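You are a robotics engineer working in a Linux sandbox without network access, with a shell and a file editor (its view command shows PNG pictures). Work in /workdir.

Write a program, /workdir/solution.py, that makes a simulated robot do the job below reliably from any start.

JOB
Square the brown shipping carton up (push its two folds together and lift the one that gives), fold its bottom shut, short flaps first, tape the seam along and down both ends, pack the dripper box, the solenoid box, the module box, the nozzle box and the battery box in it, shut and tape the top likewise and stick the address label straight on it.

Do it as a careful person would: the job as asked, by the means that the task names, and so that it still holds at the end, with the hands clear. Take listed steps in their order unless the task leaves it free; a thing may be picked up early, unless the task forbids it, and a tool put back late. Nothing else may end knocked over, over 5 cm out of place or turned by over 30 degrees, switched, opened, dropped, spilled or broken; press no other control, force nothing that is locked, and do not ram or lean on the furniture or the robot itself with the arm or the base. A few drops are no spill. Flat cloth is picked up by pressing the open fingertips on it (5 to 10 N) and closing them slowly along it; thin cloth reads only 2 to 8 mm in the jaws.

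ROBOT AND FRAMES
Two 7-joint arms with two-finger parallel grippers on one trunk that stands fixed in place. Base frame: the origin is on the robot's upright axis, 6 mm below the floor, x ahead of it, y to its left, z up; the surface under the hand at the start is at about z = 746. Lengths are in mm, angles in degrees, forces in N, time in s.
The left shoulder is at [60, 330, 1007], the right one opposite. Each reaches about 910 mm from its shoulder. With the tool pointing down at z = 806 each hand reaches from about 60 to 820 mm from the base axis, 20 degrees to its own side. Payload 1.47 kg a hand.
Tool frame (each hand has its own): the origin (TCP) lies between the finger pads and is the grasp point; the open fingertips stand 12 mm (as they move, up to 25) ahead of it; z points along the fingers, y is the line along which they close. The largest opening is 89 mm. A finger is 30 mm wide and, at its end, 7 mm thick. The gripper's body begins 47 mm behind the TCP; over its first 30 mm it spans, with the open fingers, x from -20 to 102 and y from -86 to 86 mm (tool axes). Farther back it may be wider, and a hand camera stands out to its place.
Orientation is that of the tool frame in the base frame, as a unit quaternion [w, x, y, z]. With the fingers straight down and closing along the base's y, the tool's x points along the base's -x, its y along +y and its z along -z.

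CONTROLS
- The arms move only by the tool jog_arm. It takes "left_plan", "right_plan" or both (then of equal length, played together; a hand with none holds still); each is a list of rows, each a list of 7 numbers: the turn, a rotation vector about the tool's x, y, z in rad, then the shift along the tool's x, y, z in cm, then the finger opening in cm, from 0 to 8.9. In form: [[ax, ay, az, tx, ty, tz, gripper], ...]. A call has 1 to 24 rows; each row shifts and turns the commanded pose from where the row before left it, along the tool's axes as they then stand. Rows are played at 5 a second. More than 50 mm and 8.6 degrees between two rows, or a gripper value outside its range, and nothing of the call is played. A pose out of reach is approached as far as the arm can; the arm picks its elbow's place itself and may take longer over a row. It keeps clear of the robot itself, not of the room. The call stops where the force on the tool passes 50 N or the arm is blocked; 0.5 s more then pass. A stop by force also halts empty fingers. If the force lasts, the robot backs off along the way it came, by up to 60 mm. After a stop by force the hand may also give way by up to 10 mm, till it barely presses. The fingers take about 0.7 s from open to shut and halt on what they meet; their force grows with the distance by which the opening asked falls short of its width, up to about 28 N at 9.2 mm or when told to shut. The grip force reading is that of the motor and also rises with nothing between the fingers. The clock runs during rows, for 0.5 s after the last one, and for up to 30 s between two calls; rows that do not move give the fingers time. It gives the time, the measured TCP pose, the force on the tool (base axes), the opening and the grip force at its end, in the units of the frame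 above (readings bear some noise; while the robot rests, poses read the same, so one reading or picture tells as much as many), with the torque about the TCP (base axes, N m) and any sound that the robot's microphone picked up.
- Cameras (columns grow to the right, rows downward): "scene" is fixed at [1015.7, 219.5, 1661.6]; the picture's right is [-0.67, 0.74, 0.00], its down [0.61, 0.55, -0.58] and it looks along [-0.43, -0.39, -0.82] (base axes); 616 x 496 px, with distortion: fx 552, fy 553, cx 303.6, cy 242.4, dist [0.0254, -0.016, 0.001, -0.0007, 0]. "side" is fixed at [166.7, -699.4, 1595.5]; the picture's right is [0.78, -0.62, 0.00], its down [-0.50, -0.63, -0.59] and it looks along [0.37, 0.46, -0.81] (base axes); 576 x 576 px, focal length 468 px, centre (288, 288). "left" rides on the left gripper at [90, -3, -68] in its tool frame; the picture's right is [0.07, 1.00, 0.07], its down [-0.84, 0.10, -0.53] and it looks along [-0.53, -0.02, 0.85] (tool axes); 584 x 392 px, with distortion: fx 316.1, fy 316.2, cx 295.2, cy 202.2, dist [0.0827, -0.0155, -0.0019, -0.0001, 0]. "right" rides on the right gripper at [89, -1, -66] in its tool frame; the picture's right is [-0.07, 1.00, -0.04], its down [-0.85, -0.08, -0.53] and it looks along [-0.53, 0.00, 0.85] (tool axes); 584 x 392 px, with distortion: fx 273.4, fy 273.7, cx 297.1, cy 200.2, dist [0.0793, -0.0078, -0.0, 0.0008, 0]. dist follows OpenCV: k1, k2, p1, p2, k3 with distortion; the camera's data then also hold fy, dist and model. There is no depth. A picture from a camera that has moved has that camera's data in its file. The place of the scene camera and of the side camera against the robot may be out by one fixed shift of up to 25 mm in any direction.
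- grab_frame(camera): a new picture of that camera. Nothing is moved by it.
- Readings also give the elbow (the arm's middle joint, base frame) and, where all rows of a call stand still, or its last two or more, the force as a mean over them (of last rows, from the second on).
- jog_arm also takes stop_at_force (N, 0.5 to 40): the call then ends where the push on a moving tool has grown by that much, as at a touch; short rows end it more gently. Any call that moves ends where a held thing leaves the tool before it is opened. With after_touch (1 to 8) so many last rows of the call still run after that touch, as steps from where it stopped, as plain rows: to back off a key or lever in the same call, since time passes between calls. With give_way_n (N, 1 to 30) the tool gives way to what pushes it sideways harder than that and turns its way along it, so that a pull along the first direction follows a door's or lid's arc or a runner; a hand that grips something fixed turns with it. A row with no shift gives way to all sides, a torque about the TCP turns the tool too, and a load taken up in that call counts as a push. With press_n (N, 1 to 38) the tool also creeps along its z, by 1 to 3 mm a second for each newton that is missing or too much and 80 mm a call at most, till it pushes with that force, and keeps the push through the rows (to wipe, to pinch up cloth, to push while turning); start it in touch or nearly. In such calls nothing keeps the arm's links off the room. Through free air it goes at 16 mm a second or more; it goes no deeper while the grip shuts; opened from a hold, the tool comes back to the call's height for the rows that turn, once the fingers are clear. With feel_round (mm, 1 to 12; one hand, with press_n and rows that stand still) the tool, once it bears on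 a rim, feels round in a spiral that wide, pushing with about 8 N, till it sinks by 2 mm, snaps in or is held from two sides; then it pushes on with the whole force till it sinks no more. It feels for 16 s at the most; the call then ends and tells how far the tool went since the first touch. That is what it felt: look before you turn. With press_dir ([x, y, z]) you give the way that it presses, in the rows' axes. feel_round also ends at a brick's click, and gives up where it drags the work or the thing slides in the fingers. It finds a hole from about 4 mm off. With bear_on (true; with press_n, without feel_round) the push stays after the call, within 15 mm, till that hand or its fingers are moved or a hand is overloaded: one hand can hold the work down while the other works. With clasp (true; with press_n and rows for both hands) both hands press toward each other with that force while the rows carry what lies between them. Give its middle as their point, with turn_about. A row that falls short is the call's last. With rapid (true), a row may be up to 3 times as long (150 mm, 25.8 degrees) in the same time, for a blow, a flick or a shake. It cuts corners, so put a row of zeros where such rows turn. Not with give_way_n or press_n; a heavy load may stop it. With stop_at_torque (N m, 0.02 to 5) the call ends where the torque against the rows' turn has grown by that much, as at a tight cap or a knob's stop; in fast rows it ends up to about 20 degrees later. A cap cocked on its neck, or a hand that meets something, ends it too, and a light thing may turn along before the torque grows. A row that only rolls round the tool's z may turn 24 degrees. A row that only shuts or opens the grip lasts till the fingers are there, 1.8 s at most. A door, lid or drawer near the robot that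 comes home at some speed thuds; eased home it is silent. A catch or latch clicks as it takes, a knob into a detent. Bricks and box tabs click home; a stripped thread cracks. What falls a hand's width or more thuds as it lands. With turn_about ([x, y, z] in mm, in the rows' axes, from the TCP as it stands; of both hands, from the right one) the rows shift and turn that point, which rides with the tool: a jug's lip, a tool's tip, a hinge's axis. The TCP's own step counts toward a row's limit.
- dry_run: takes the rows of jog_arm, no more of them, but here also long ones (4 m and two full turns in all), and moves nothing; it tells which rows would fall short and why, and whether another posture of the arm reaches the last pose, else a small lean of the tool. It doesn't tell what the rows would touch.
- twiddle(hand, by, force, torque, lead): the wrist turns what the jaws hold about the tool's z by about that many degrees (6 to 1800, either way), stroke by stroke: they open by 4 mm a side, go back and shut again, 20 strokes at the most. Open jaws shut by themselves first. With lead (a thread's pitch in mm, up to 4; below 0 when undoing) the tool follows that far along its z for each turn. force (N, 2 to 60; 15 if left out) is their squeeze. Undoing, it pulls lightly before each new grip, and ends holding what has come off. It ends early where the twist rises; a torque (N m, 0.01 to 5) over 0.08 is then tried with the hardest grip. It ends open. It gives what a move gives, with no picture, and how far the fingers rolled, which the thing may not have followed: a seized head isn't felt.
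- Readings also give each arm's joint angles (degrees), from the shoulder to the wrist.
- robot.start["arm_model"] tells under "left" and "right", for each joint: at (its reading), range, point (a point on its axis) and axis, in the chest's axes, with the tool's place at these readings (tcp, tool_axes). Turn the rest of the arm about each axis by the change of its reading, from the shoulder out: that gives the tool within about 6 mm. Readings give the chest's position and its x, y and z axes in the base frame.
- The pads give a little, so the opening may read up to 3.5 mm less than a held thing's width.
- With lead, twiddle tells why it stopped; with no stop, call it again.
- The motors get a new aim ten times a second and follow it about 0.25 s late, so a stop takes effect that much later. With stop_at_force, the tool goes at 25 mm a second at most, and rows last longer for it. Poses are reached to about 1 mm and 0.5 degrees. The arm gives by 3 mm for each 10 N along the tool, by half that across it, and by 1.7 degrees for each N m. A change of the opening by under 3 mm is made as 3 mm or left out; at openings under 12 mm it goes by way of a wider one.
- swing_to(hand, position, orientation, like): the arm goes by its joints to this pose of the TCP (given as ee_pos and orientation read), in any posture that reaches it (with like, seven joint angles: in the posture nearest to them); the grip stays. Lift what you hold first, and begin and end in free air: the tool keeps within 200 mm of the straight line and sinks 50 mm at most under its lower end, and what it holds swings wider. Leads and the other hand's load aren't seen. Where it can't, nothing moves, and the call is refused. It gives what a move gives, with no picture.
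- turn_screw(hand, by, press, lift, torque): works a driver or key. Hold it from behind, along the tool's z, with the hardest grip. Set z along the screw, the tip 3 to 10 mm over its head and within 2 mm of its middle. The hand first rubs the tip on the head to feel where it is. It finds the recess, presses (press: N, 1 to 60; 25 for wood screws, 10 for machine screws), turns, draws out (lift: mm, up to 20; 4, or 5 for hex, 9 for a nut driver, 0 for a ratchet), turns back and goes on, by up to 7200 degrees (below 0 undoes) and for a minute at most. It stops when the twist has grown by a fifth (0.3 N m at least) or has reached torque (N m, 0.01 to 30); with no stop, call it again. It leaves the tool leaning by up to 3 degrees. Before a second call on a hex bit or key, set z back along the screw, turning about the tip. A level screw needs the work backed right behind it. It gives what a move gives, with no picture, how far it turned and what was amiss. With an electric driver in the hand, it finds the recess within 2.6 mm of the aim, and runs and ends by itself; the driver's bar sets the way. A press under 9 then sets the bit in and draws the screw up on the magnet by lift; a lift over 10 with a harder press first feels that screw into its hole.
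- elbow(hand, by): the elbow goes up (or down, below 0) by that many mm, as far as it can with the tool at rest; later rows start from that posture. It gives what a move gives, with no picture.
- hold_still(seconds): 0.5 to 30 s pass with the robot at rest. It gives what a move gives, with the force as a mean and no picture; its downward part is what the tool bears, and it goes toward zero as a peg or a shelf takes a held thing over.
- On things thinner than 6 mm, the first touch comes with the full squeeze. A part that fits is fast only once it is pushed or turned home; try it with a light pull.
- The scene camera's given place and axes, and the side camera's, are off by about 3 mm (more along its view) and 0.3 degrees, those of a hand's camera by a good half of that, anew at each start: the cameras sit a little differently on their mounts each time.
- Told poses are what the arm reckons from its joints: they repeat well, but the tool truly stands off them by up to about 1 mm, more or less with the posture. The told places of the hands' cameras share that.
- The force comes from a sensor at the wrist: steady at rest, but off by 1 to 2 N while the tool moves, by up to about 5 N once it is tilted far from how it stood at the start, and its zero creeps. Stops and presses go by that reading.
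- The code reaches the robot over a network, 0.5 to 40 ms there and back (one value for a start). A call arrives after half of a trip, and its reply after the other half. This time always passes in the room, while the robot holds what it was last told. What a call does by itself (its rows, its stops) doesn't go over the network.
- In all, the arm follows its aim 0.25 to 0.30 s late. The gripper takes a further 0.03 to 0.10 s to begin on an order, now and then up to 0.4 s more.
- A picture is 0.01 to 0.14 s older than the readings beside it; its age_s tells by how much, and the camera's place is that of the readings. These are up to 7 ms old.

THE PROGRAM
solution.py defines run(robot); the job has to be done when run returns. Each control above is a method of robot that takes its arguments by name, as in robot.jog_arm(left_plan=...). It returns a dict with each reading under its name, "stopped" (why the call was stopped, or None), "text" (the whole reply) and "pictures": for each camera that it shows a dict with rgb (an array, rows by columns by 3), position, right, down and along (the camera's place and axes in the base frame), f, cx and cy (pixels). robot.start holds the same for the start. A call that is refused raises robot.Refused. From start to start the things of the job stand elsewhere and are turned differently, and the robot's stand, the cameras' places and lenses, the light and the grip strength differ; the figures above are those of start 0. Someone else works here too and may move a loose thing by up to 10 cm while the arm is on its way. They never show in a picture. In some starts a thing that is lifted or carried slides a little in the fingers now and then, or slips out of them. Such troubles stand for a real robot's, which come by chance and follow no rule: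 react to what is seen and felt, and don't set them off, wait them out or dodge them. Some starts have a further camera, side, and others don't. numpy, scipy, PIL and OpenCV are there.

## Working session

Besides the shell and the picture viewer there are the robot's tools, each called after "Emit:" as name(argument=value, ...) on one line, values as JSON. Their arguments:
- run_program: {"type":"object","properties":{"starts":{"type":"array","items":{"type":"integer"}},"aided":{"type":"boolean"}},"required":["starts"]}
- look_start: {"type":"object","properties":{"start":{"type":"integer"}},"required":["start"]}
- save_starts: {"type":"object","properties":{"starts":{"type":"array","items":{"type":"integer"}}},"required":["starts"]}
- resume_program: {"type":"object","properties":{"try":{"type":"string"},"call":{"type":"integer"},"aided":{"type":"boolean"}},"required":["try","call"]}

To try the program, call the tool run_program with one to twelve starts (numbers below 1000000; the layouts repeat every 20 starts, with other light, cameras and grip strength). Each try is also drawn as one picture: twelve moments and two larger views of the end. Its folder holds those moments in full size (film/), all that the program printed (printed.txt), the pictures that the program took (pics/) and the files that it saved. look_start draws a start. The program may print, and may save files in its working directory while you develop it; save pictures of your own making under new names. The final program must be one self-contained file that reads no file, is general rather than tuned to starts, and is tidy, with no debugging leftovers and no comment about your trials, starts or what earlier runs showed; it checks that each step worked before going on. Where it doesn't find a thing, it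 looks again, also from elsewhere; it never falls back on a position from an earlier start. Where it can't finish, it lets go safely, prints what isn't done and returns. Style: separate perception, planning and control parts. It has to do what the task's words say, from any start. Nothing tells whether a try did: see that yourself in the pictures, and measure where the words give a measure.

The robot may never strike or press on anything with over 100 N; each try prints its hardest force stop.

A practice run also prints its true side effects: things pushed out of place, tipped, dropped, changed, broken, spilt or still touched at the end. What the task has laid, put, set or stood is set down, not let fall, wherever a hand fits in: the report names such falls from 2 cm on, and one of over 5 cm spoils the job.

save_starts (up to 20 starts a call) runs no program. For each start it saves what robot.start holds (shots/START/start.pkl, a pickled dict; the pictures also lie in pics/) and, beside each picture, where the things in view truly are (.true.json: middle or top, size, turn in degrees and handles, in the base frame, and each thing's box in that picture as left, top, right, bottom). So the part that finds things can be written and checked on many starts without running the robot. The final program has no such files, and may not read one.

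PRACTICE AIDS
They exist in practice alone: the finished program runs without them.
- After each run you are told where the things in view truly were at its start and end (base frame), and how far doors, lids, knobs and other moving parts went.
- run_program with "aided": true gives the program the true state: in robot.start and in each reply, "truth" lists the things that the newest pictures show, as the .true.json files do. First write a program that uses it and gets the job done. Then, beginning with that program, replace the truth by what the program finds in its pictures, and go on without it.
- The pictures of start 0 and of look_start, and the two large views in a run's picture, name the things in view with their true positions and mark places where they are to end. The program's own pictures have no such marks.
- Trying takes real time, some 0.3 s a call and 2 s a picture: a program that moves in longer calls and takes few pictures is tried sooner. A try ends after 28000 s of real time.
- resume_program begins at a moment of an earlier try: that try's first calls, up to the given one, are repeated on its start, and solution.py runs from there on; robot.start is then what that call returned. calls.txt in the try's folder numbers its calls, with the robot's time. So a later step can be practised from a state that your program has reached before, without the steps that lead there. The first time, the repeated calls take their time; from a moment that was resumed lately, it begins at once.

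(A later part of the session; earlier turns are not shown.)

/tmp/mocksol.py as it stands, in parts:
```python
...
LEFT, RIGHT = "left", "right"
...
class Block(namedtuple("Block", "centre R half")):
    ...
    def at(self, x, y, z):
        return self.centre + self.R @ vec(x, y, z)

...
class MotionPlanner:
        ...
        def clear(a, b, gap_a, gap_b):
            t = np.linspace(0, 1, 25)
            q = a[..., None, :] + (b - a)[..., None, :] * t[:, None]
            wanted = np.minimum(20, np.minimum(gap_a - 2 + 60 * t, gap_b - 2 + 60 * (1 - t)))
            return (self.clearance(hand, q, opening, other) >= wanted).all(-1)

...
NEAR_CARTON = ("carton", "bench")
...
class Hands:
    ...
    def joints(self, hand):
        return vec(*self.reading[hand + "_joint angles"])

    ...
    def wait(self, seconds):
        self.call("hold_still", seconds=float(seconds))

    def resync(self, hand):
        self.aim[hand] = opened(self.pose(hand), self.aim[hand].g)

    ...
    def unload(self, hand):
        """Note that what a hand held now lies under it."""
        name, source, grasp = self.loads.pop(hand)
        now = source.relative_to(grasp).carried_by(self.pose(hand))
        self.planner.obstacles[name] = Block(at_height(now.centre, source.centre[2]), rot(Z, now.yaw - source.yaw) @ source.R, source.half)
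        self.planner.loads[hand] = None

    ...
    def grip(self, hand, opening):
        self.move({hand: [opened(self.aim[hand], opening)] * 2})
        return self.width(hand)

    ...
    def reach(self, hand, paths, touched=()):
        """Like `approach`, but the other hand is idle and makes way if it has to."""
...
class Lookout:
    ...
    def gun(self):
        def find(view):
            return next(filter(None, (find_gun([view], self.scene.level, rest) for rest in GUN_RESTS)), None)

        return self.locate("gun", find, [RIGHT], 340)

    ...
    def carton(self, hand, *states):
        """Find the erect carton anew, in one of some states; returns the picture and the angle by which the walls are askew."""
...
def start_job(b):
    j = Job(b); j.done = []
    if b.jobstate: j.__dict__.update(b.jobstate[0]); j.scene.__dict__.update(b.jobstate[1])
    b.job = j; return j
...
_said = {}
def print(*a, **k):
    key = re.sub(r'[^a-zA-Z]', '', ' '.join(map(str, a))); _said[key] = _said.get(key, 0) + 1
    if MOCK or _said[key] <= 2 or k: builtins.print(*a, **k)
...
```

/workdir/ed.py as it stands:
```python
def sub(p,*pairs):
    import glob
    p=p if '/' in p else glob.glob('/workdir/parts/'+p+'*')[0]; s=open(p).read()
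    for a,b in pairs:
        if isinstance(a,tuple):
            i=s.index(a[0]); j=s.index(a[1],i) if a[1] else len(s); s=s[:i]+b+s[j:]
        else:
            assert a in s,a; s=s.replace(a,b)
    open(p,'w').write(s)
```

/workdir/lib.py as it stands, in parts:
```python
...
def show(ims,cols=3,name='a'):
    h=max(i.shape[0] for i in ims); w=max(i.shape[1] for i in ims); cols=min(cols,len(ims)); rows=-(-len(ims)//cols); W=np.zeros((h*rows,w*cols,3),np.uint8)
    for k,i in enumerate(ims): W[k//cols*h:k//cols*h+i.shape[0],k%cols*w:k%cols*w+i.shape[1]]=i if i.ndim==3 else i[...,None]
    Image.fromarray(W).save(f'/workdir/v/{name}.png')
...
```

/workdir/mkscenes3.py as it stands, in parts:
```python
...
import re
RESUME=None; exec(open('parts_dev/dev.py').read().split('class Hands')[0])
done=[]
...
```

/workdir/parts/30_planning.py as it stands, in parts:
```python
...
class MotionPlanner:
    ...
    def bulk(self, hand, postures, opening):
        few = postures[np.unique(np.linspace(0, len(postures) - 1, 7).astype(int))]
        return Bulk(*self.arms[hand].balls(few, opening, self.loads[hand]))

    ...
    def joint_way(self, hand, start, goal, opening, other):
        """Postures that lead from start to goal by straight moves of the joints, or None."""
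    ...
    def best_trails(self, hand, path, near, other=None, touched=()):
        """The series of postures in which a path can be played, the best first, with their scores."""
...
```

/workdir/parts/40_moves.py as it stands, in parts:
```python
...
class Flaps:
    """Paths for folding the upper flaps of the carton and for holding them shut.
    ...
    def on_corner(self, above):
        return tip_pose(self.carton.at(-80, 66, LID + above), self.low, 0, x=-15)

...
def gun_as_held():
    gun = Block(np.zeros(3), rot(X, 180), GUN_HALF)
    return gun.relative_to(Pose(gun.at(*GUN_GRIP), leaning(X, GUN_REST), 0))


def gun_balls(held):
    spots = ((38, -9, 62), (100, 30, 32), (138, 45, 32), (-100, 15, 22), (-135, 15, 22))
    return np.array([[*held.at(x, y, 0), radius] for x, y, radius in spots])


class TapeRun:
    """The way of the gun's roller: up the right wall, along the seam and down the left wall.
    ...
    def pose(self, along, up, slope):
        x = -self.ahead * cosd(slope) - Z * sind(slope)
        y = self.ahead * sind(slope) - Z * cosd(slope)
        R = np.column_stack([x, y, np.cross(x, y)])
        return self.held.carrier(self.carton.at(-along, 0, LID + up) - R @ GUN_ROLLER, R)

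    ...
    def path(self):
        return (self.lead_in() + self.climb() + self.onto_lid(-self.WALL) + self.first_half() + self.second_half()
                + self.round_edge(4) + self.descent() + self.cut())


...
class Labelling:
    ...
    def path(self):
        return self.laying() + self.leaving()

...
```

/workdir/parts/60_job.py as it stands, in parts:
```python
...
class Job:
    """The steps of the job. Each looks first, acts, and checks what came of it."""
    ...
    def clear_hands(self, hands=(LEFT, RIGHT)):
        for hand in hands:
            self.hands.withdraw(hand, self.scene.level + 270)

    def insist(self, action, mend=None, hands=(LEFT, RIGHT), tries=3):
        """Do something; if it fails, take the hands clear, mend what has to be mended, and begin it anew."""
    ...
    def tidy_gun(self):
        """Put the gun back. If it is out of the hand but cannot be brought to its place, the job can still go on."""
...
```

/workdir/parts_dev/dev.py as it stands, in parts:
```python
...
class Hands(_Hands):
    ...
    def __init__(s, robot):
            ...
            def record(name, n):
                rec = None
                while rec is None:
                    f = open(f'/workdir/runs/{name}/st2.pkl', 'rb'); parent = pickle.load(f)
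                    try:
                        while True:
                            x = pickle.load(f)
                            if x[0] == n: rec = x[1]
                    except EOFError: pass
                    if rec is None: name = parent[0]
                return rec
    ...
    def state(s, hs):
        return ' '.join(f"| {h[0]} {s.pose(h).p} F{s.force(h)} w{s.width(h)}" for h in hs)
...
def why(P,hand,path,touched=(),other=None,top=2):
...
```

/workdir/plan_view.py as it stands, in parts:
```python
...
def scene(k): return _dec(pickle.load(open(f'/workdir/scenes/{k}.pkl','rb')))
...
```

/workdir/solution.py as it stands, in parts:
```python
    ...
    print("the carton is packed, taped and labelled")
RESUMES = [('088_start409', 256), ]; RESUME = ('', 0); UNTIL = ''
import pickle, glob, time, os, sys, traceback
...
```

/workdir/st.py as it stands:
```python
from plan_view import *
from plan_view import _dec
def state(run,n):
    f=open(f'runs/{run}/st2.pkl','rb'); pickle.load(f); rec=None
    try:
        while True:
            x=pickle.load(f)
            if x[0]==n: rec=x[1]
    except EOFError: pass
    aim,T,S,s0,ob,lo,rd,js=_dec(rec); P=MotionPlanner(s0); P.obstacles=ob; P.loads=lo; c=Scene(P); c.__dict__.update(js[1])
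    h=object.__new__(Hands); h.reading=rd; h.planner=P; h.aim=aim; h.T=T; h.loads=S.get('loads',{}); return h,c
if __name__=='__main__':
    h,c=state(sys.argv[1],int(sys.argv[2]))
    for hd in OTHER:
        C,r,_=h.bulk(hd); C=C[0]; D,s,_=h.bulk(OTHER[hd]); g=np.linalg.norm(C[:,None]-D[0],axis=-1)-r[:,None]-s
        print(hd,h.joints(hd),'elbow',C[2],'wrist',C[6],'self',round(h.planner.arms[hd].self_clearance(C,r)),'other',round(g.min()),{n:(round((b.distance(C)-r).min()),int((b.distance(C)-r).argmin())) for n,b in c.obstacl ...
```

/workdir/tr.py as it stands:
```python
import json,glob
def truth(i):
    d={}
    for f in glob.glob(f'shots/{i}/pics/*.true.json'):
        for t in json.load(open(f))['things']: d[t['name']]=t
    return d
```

```bash
cd /workdir && ./tr 090_409 262 300 | grep -v pic | cut -c1-120; cat > /tmp/x.py <<'E'
import sys; sys.path.insert(0,'/workdir')
from st import *
import re
src=open('parts_dev/dev.py').read(); exec(src[src.index('def why'):src.index('_ap=')])
for n in (119,120):
    h,c=state('088_start409',n); C=c.carton; print(C.centre,C.yaw,h.joints(LEFT))
    beside=h.bulk(LEFT,[Flaps(C).on_corner(0)]); path=TapeRun(C,gun_as_held()).path()
    tr=h.planner.best_trails(RIGHT,path,h.joints(RIGHT),beside,(*NEAR_CARTON,LEFT)); print(len(tr[0]),tr[1])
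    for t in tr[0][:4]: print(t[0].round(), h.planner.joint_way(RIGHT,h.joints(RIGHT),t[0],22,h.bulk(LEFT)) is not None)
E
python3 /tmp/x.py; sed -n '/^class MotionPlanner/,$p' parts/30_planning.py
```

```text
#262 t428 swing lead_gun._approach | r [ 467.4 -701.8 938.9] F[0. 0. 0.2] w88.8 
#263 t429 lead_gun._approach | r [ 468.7 -701.9 939.1] F[0.1 0.2 0.3] w0.0 
#264 t430 lead_gun.move | r [ 467.8 -701.5 883.5] F[-0.1 -0.3 0.1] w0.0 
#265 t431 lead_gun.bear | r [ 468. -701.8 881.4] F[ 0.2 -0.4 -0.1] w0.0 
#266 t432 lead_gun.bear | r [ 468.1 -701.5 878.1] F[0. 0.2 0.1] w0.0 
#267 t433 lead_gun.bear | r [ 468.6 -702. 877.5] F[-0.4 0.7 3.5] w0.0 
#268 t434 lead_gun.bear | r [ 469.1 -702.5 877.4] F[-1.4 1.1 5.8] w0.0 
#269 t434 lead_gun.bear | r [ 469.2 -702.7 877.1] F[-1.9 0.9 7.7] w0.0 
#270 t435 roll_along.move | r [ 472.8 -695.9 877.3] F[-0.4 -0.3 5.7] w0.0 
#271 t436 roll_along.bear | r [ 472.8 -695.8 877.3] F[ 0. -0.7 5.7] w0.0 
#272 t437 roll_along.bear | r [ 473. -695.5 877.2] F[-1.1 0. 7.3] w0.0 
#273 t438 roll_along.move | r [ 477.2 -688.2 876.9] F[ 0.3 -0.5 5.5] w0.0 
#274 t438 roll_along.bear | r [ 477.3 -688. 876.9] F[ 0.7 -0.4 6.7] w0.0 
#275 t439 roll_along.move | r [ 481.9 -679.8 876. ] F[0.1 1. 6.1] w0.0 
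#276 t440 roll_along.move | r [ 486.1 -672.1 874.1] F[1.3 0.2 3.5] w0.0 
#277 t441 roll_along.bear | r [ 484.3 -672.1 870.1] F[ 0.4 -0.3 0.9] w0.0 
#278 t442 roll_along.bear | r [ 485.4 -671.1 869.2] F[-0.1 2. 5. ] w0.0 
#279 t443 roll_along.bear | r [ 486.6 -670.1 868.3] F[0.2 2.9 6.4] w0.0 
#280 t444 roll_along.move | r [ 490. -664.4 865.5] F[1.4 1.2 3. ] w0.0 
#281 t445 roll_along.bear | r [ 488.5 -664.5 861.9] F[0.6 0.1 0.2] w0.0 
#282 t446 roll_along.bear | r [ 487.9 -664.3 858.2] F[-0.3 1.6 1.7] w0.0 
#283 t447 roll_along.bear | r [ 488.2 -664.4 855.4] F[-0.2 0.1 -0.1] w0.0 
#284 t448 lead_gun.move | r [ 510. -624.2 921.7] F[ 0.4 -0.2 0.2] w0.0 
#299 t463 swing approach_gun._approach | r [ 449.7 -704.5 966.9] F[-0.5 0.1 -0.2] w88.8 
#300 t465 swing approach_gun._approach | r [ 374.3 -680.9 876.4] F[0.4 0.4 0.1] w88.8 
[ 468.  -208.6  874.5] -80.93152075493157 [  -4.5   29.    44.4  106.    47.1   49.8 -109.5]
0 []
[ 468.  -208.6  874.5] -80.93152075493157 [  -4.5   29.    44.4  106.    47.1   49.9 -109.6]
0 []
class MotionPlanner:
    """Chooses postures and ways that keep the arms within their ranges and off the room.

    `other` is the bulk of the other arm. `touched` names the obstacles, or the other hand,
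    that the hand itself is meant to come close to; the arm still keeps off them.
    """

    def __init__(self, start):
        chest = vec(*start["chest position"])
        self.arms = {hand: Arm(start["arm_model"][hand], chest) for hand in OTHER}
        self.obstacles = {"mast": Block(chest, np.eye(3), vec(40, 40, 900))}
        self.loads = {LEFT: None, RIGHT: None}

    def supposing(self, loads=(), **obstacles):
        """A planner for a later time, when loads and obstacles have changed; None stands for a thing that is gone."""
        later = copy.copy(self)
        later.loads = {**self.loads, **dict(loads)}
        later.obstacles = {name: block for name, block in {**self.obstacles, **obstacles}.items() if block}
        return later

    def mind_wall(self, bulk):
        """An arm has touched something. If that can have been the wall, the wall is nearer than it seemed."""
        wall = self.obstacles.get("wall")
        if wall and (gap := (wall.distance(bulk.centres) - bulk.radii).min()) < 30:
            self.obstacles["wall"] = wall._replace(half=wall.half + max(gap + 4, 0))

    @staticmethod
    def rows(path, start=None):
        return densify({0: start or path[0]}, {0: path}, 35, 8)[0]

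    def bulk(self, hand, postures, opening):
        few = postures[np.unique(np.linspace(0, len(postures) - 1, 7).astype(int))]
        return Bulk(*self.arms[hand].balls(few, opening, self.loads[hand]))

    def clearance(self, hand, q, opening, other=None, touched=()):
        arm, links = self.arms[hand], len(Arm.ARM_RADII)
        centres, radii = arm.balls(q, opening, self.loads[hand])
        gap = arm.self_clearance(centres, radii)
        for theirs in [] if other is None else other.centres:
            apart = distance.cdist(centres.reshape(-1, 3), theirs).reshape(centres.shape[:-1] + (len(theirs),))
            if OTHER[hand] in touched:
                apart[..., links:, links:] = np.inf
            gap = np.minimum(gap, (apart - radii[:, None] - other.radii).min((-1, -2)))
        for name, block in self.obstacles.items():
            count = links if name in touched else None
            gap = np.minimum(gap, (block.distance(centres[..., :count, :]) - radii[:count]).min(-1))
        return gap

    def rate(self, hand, starts, rows, other=None, touched=()):
        """Score the rows as played from each starting posture; above zero means safe."""
        arm = self.arms[hand]
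        trail, good = arm.follow(starts, rows)
        score = np.full(len(starts), -1e3)
        if good.any():
            q = trail[good]
            gap = self.clearance(hand, q, rows[-1].g, None if other and other.late else other, touched).min(1)
            gap = np.minimum(gap, self.clearance(hand, q[:, -1], rows[-1].g, other, touched))
            slack = np.minimum(q - arm.limits[:, 0], arm.limits[:, 1] - q).min((1, 2))
            jump = np.abs(np.diff(np.concatenate([starts[good, None], q], 1), axis=1)).max((1, 2))
            bend = q[..., 3].min(1)
            score[good] = np.min([gap, 1.5 * (slack - 4), 2.5 * (26 - jump), bend - 32], 0)
        return score, trail

    def straight_way(self, hand, q, here, path, other, beside, touched):
        """Poses that lead from here to the start of a path without a change of posture, or None."""
        for rise in (None, 0, 90):
            top = max(here.p[2], path[0].p[2]) + (rise or 0)
            way = [pose._replace(p=at_height(pose.p, top)) for pose in (here, path[0]) if rise is not None] + path[:1]
            score, trail = self.rate(hand, q[None], self.rows(way, here), other)
            if score[0] > 10 and np.abs(np.diff(trail[0], axis=0, prepend=q[None])).max() < 15:
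                return way if self.rate(hand, trail[:, -1], self.rows(path), beside, touched)[0][0] > 10 else None
        return None

    def joint_way(self, hand, start, goal, opening, other):
        """Postures that lead from start to goal by straight moves of the joints, or None."""
        arm = self.arms[hand]
        ends = self.clearance(hand, np.array([start, goal]), opening, other)

        def clear(a, b, gap_a, gap_b):
            t = np.linspace(0, 1, 25)
            q = a[..., None, :] + (b - a)[..., None, :] * t[:, None]
            wanted = np.minimum(20, np.minimum(gap_a - 2 + 60 * t, gap_b - 2 + 60 * (1 - t)))
            return (self.clearance(hand, q, opening, other) >= wanted).all(-1)

        if ends[1] < min(12, self.clearance(hand, goal, opening) - 1):
            return None
        if clear(start, goal, *ends):
            return [goal]
        random = np.random.default_rng(0)
        for spread in (15, 30, 50, 80):
            via = start + (goal - start) * random.uniform(0, 1, (120, 1)) + random.normal(0, spread, (120, 7))
            via = np.clip(via, arm.limits[:, 0] + 8, arm.limits[:, 1] - 8)
            via = via[(self.clearance(hand, via, opening, other) > 25) & (via[:, 3] > 40)]
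            if len(via):
                via = via[clear(start, via, ends[0], 99) & clear(via, goal, 99, ends[1])]
            if len(via):
                length = np.linalg.norm(via - start, axis=1) + np.linalg.norm(via - goal, axis=1)
                return [via[length.argmin()], goal]
        return None

    def best_trails(self, hand, path, near, other=None, touched=()):
        """The series of postures in which a path can be played, the best first, with their scores."""
        arm = self.arms[hand]
        starts = arm.postures(path[0], near)
        if not len(starts):
            return [], []
        score, trail = self.rate(hand, starts, self.rows(path), other, touched)
        elbow = arm.forward(trail)[2][..., 3, 2].min(1) - arm.shoulder[2]
        merit = np.minimum(score, 25) + elbow / 25 - np.abs(starts - near)[:, :6].sum(1) / 45
        order = [i for i in np.argsort(-merit) if score[i] > 0]
        return trail[order], score[order]

    def expected_bulk(self, hand, path, near, touched):
        """The room that an arm will most likely take up on a path."""
        trails = self.best_trails(hand, path, near, None, touched)[0]
        return self.bulk(hand, trails[0], path[-1].g) if len(trails) else None

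    def pairing(self, holding, working, near, touched):
        """The margin, and the right arm's bulk, with which it works while the left stays at the end of its path."""
        ends, scores = self.best_trails(LEFT, holding, self.arms[LEFT].rest, None, touched)
        best = 0, None
        for trail, score in zip(*self.best_trails(RIGHT, working, near, None, touched)) if len(ends) else ():
            if min(score, 18) > best[0]:
                bulk = Bulk(*self.arms[RIGHT].balls(trail, 0, self.loads[RIGHT]), late=True)
                margin = min(score, np.minimum(scores, self.clearance(LEFT, ends[:, -1], 0, bulk, touched)).max())
                best = max(best, (margin, bulk), key=score_of)
        return best

    def margin(self, hand, path, touched=()):
        """How safely an arm could play a path in its best posture."""
        return max(self.best_trails(hand, path, self.arms[hand].rest, None, touched)[1], default=0)
```

```bash
cd /workdir; sed -n 195,227p parts/60_job.py; cat > /tmp/x.py <<'E'
import sys; sys.path.insert(0,'/workdir')
from st import *
import re
src=open('parts_dev/dev.py').read(); exec(src[src.index('def why'):src.index('_ap=')])
for n in (59,80,119,165):
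    h,c=state('088_start409',n); C=c.carton; print(n,C.centre,C.yaw,h.joints(LEFT))
    h.planner.loads[RIGHT]=gun_balls(gun_as_held())
    beside=h.bulk(LEFT,[Flaps(C).on_corner(0)]) if n>100 else None; path=TapeRun(C,gun_as_held()).path()
    why(h.planner,RIGHT,path,(*NEAR_CARTON,LEFT),beside,3)
E
python3 /tmp/x.py; grep -n "pairing" -B12 -A12 parts/45_scene.py | cut -d- -f2-
```

```text
    def fold_short(self, crease_angle, crease_time):
        hands, flaps = self.hands, Flaps(self.scene.carton)
        paths = {hand: flaps.short(hand, crease_angle) for hand in OTHER}
        hands.approach_both(paths, NEAR_CARTON)
        self.lead_flaps(paths)
        hands.wait(crease_time)
        hands.move({hand: flaps.off_short(hand, crease_angle) for hand in OTHER})

    def fold_long(self):
        """Fold the long flaps over the short ones. The left hand is left holding them."""
        hands, flaps, touched = self.hands, Flaps(self.scene.carton), (*NEAR_CARTON, LEFT, RIGHT)
        hands.approach(LEFT, [flaps.left_path()], touched, self.scene.taping(flaps.carton)[1])
        over, high, low, down = (flaps.across_short(above) for above in (135, 60, 15, -7))
        hands.approach(RIGHT, [[over, down, over] + flaps.near()], touched, hands.bulk(LEFT, flaps.far()))
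        upright = LEFT in self.upright
        if upright:
            hands.move({RIGHT: shifted(down, Z * 65)})
            hands.move({RIGHT: down}, step=10)
        self.lead_flaps({LEFT: flaps.far()[:-3]})
        if upright:
            hands.move({RIGHT: [low, high, over]}, step=25)
        hands.move({LEFT: flaps.far()[-3:]}, step=9)
        hands.bear(LEFT, -Z, 12, self.unloaded[LEFT], 20)

        hands.move({RIGHT: flaps.near()[0]})
        self.lead_flaps({RIGHT: flaps.near()})
        hands.bear(RIGHT, -Z, 10, self.unloaded[RIGHT], 14)
        hands.move({LEFT: flaps.to_seam()}, step=15)
        hands.bear(LEFT, -Z, 13, self.unloaded[LEFT], 22)
        hands.shift(RIGHT, Z * 70 + flaps.u * 40)
        self.scene.note_carton(flaps.carton, shut=True)
        self.lookout.carton(RIGHT, "shut", "taped")

59 [ 469.3 -210.6  874.5] -79.55513629222182 [ 21.5  21.8  -3.7 111.   67.2  85.7 113.9]
why right 20 [  71.  -71.  -45.  128.  -66.   70. -158.] self 112 {} slack 17 J 7 jump 9 bend 97 lost 0 / 52
why right 19 [  69.  -69.  -46.  129.  -65.   68. -159.] self 112 {} slack 16 J 7 jump 8 bend 96 lost 0 / 52
why right 18 [-111.   69.  134.  128.  -65.   68. -158.] self 112 {} slack 16 J 3 jump 8 bend 96 lost 0 / 52
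80 [ 469.3 -210.6  874.5] -79.55513629222182 [21.1 29.3 17.4 70.1 22.1 70.3 44.2]
why right 20 [  71.  -71.  -45.  128.  -66.   70. -158.] self 112 {} slack 17 J 7 jump 9 bend 97 lost 0 / 52
why right 19 [  69.  -69.  -46.  129.  -65.   68. -159.] self 112 {} slack 16 J 7 jump 8 bend 96 lost 0 / 52
why right 18 [-111.   69.  134.  128.  -65.   68. -158.] self 112 {} slack 16 J 3 jump 8 bend 96 lost 0 / 52
119 [ 468.  -208.6  874.5] -80.93152075493157 [  -4.5   29.    44.4  106.    47.1   49.8 -109.5]
why right -4 [ -94.   85.  140.  128.  -79.   90. -151.] self 110 {'mast': (5, 35, 6), 'other': (-4, 38, 11, 0, 4)} slack 24 J 7 jump 19 bend 95 lost 0 / 52
why right -4 [  47.  -53.  -41.  132.  -44.   50. -169.] self 109 {'other': (-4, 38, 11, 0, 4)} slack 6 J 7 jump 8 bend 93 lost 0 / 52
why right -4 [  70.  -71.  -44.  129.  -66.   71. -156.] self 109 {'other': (-4, 38, 11, 0, 4)} slack 19 J 7 jump 9 bend 94 lost 0 / 52
165 [ 468.4 -208.6  874.5] -81.07508504682674 [ -15.    36.6   58.1  106.    34.    45.9 -102.8]
why right 23 [  70.  -71.  -44.  129.  -66.   71. -156.] self 109 {'other': (26, 38, 32, 0, 7)} slack 19 J 7 jump 9 bend 94 lost 0 / 52
why right 22 [  69.  -70.  -44.  129.  -66.   70. -156.] self 109 {'other': (26, 38, 32, 0, 7)} slack 19 J 7 jump 9 bend 94 lost 0 / 52
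why right 22 [-111.   70.  136.  129.  -66.   70. -156.] self 109 {'other': (26, 38, 32, 0, 7)} slack 18 J 3 jump 9 bend 94 lost 0 / 52
                    ease, stages = self.safest(dragging_stages(flat, goal, flips) for flips in FLIPS)
                    yield min(margin, ease), (stages, goal)

        return first_good(rated(), 14)

    def tipping(self, start, goal, turn):
        return self.safest(tipping_variants(start, goal, self.level, turn))

    def taping(self, carton):
        """The margin that holding and taping leave the arms at a place of the carton, and the right arm's bulk."""
        gone = dict.fromkeys(BOX_SIZES if carton.centre[2] - self.level < LYING else ())
        planner = self.planner.supposing({RIGHT: gun_balls(gun_as_held())}, gun=None, carton=carton, **gone)
124:        return planner.pairing(Flaps(carton).left_path(), TapeRun(carton, gun_as_held()).path(),
                               planner.arms[RIGHT].rest, (*NEAR_CARTON, LEFT, RIGHT))

    def work_places(self, height):
        """Free places for the erect carton, from the one that suits two arms best on."""
        things, ring = self.things("carton"), Block(np.zeros(3), np.eye(3), vec(END + 12, STANDING, 0)).points(25)

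        def suits(place):
            carton = carton_at(place, self.level + 20, place[2])
            return (room_at(carton.corners(), self.bench, things[:1])[1].min() > 5
                    and room_at(carton.centre + ring @ carton.R.T, self.bench, things)[0].min() > 12)

        places = itertools.product(range(390, 631, 15), range(-360, 1, 15), range(-100, -54, 5))
```

```bash
cd /workdir && cat > /tmp/x.py <<'E'
import sys; sys.path.insert(0,'/workdir')
from lib import *
o=[]
for d,ns in (('087_start407','218_right 227_right 338_right 345_right'),('087_start409','129_right 141_right 258_right 269_right'),('086_start337','134_right 142_right 255_right 262_right')):
    for n in ns.split():
        im=np.array(Image.open(f'runs/{d}/pics/{n}.png').convert('RGB'))[:,100:500].copy()
        cv2.putText(im,d[9:]+' '+n,(2,12),0,.4,(255,255,255)); o.append(im)
show(o,4)
E
python3 /tmp/x.py; grep -n grab runs/087_start407/calls.txt | sed -n 14,26p | tr '\n' ';'; echo;  grep -n grab runs/087_start409/calls.txt | sed -n 8,22p | tr '\n' ';'
```

```text
66:66 117.5 s grab_frame;97:97 172.1 s grab_frame;119:119 235.3 s grab_frame;140:140 269.7 s grab_frame;181:181 338.8 s grab_frame;183:183 342.0 s grab_frame;186:186 349.3 s grab_frame;194:194 361.9 s grab_frame;254:254 439.9 s grab_frame;256:256 442.5 s grab_frame;258:258 447.4 s grab_frame;261:261 449.8 s grab_frame;265:265 452.9 s grab_frame;
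43:43 107.4 s grab_frame;58:58 138.8 s grab_frame;97:97 206.0 s grab_frame;100:100 209.8 s grab_frame;103:103 216.4 s grab_frame;114:114 230.3 s grab_frame;177:177 310.2 s grab_frame;179:179 312.1 s grab_frame;181:181 314.6 s grab_frame;184:184 316.9 s grab_frame;189:189 321.0 s grab_frame;215:215 362.1 s grab_frame;218:218 365.8 s grab_frame;222:222 375.1 s grab_frame;232:232 388.8 s grab_frame;
```

View /workdir/v/a.png

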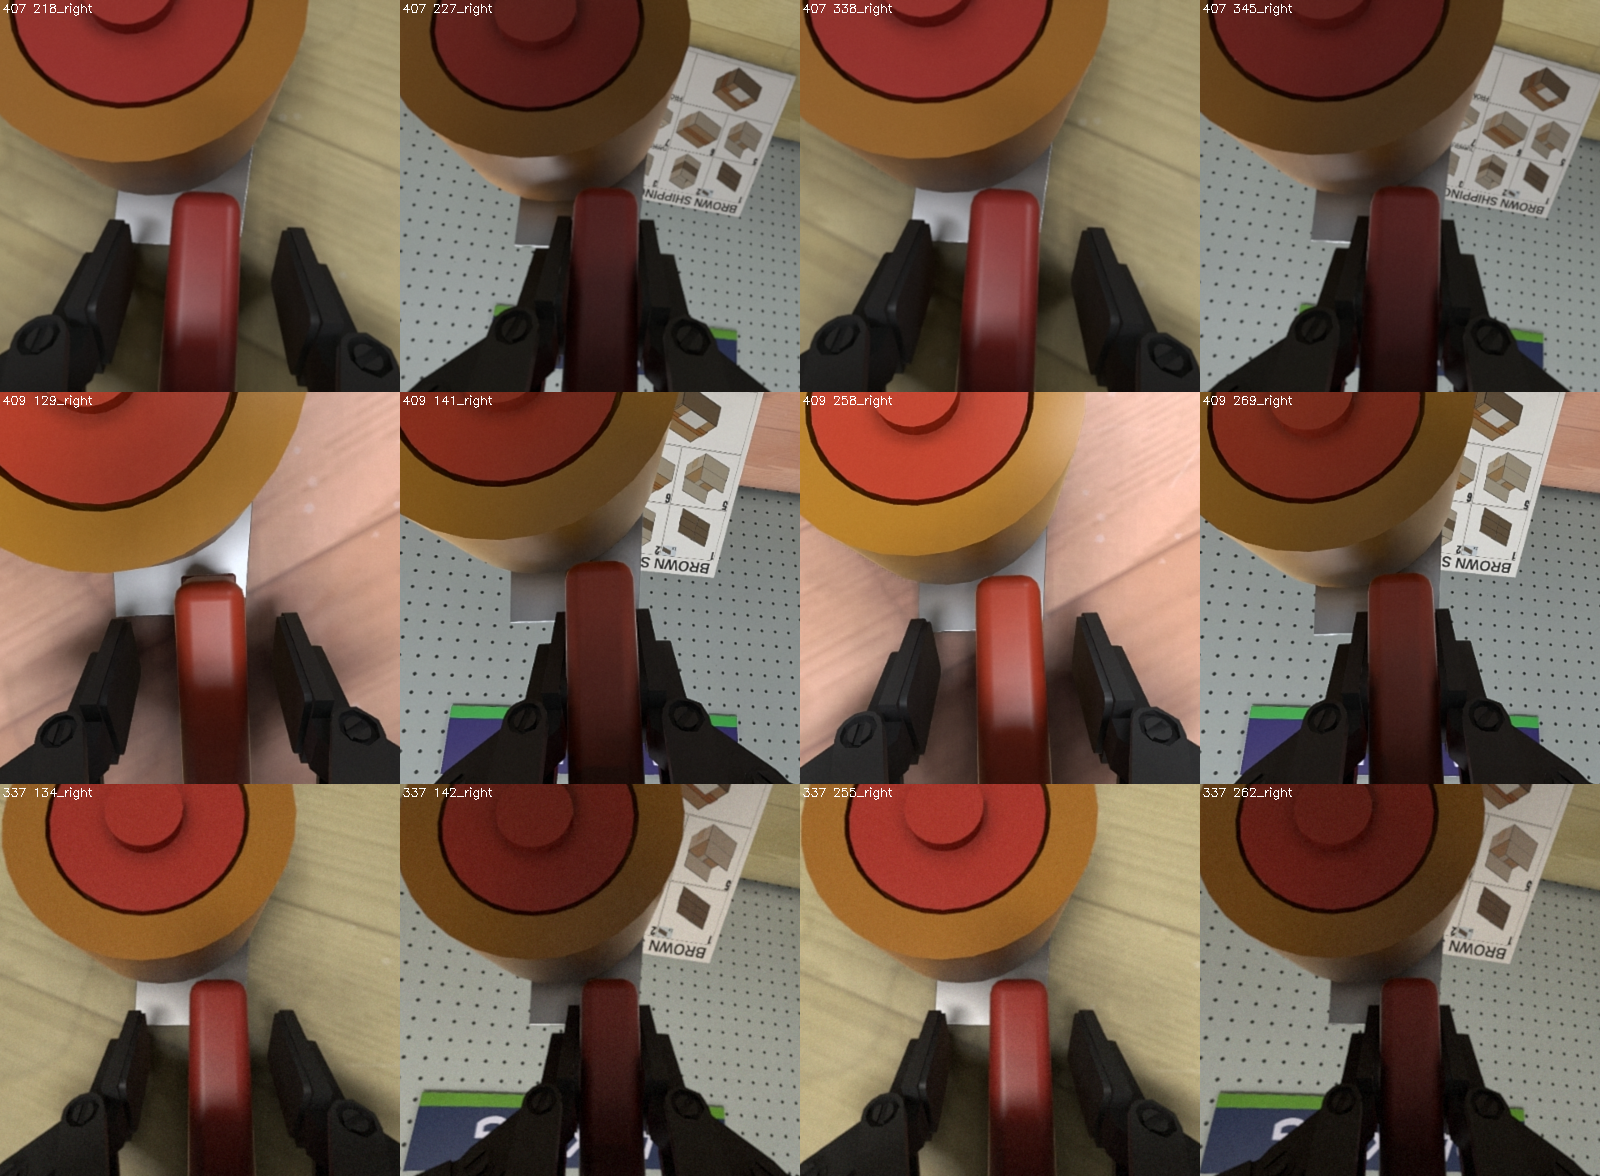

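```bash
cd /workdir && cat > /tmp/e.py <<'E'
import sys; sys.path.insert(0,'/workdir')
from ed import sub
sub('60',('self.insist(self.lay_tape, self.hold_shut_again)','self.insist(self.lay_tape, self.hold_shut_again, tries=4)'))
E
python3 /tmp/e.py; cat > parts_dev/x12.py <<'E'
class Drop(Exception): pass
_main = main
def main(b):
    if not b.jobstate: _main(b); j = b.job
    else: j = start_job(b)
    rng = np.random.default_rng(int(abs(j.scene.carton.centre[0]) * 100) + b.n); P = builtins.print; orig = b.call; _rg = j.right_gun; log = []
    def right_gun(gun): log.append(f'({gun.centre[0]:.0f},{gun.centre[1]:.0f},y{gun.yaw:.0f},{gun.R[2, 2]:.0f})'); _rg(gun)
    Job.right_gun = lambda s, g: right_gun(g)
    for k in range(6):
        j.insist(j.take_gun); left = [rng.integers(0, 5)]; home = j.gun_home; log.clear(); _said.clear()
        def call(control, **a):
            r = orig(control, **a); left[0] -= 1
            if left[0] < 0: raise Drop
            return r
        b.call = call
        with contextlib.suppress(Drop, NoWay): b.reach(RIGHT, [TapeRun(j.scene.carton, gun_as_held()).path()], NEAR_CARTON)
        del b.call; b.resync(RIGHT); at = b.pose(RIGHT).p; n = b.n
        if RIGHT in b.loads: b.unload(RIGHT)
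        b.grip(RIGHT, 30); b.wait(1); j.clear_hands(); j.tidy_gun(); t = b.T.get('red tape gun', {})
        P(f'DROP #{n}-{b.n} at', at.round(), *log, 'home', home.centre[:2].round(), 'now', t.get('centre'), t.get('tilt'))
        if j.gun_home: return
E
UNTIL="tape the b" ./b x12
```

```text
(no output)
```

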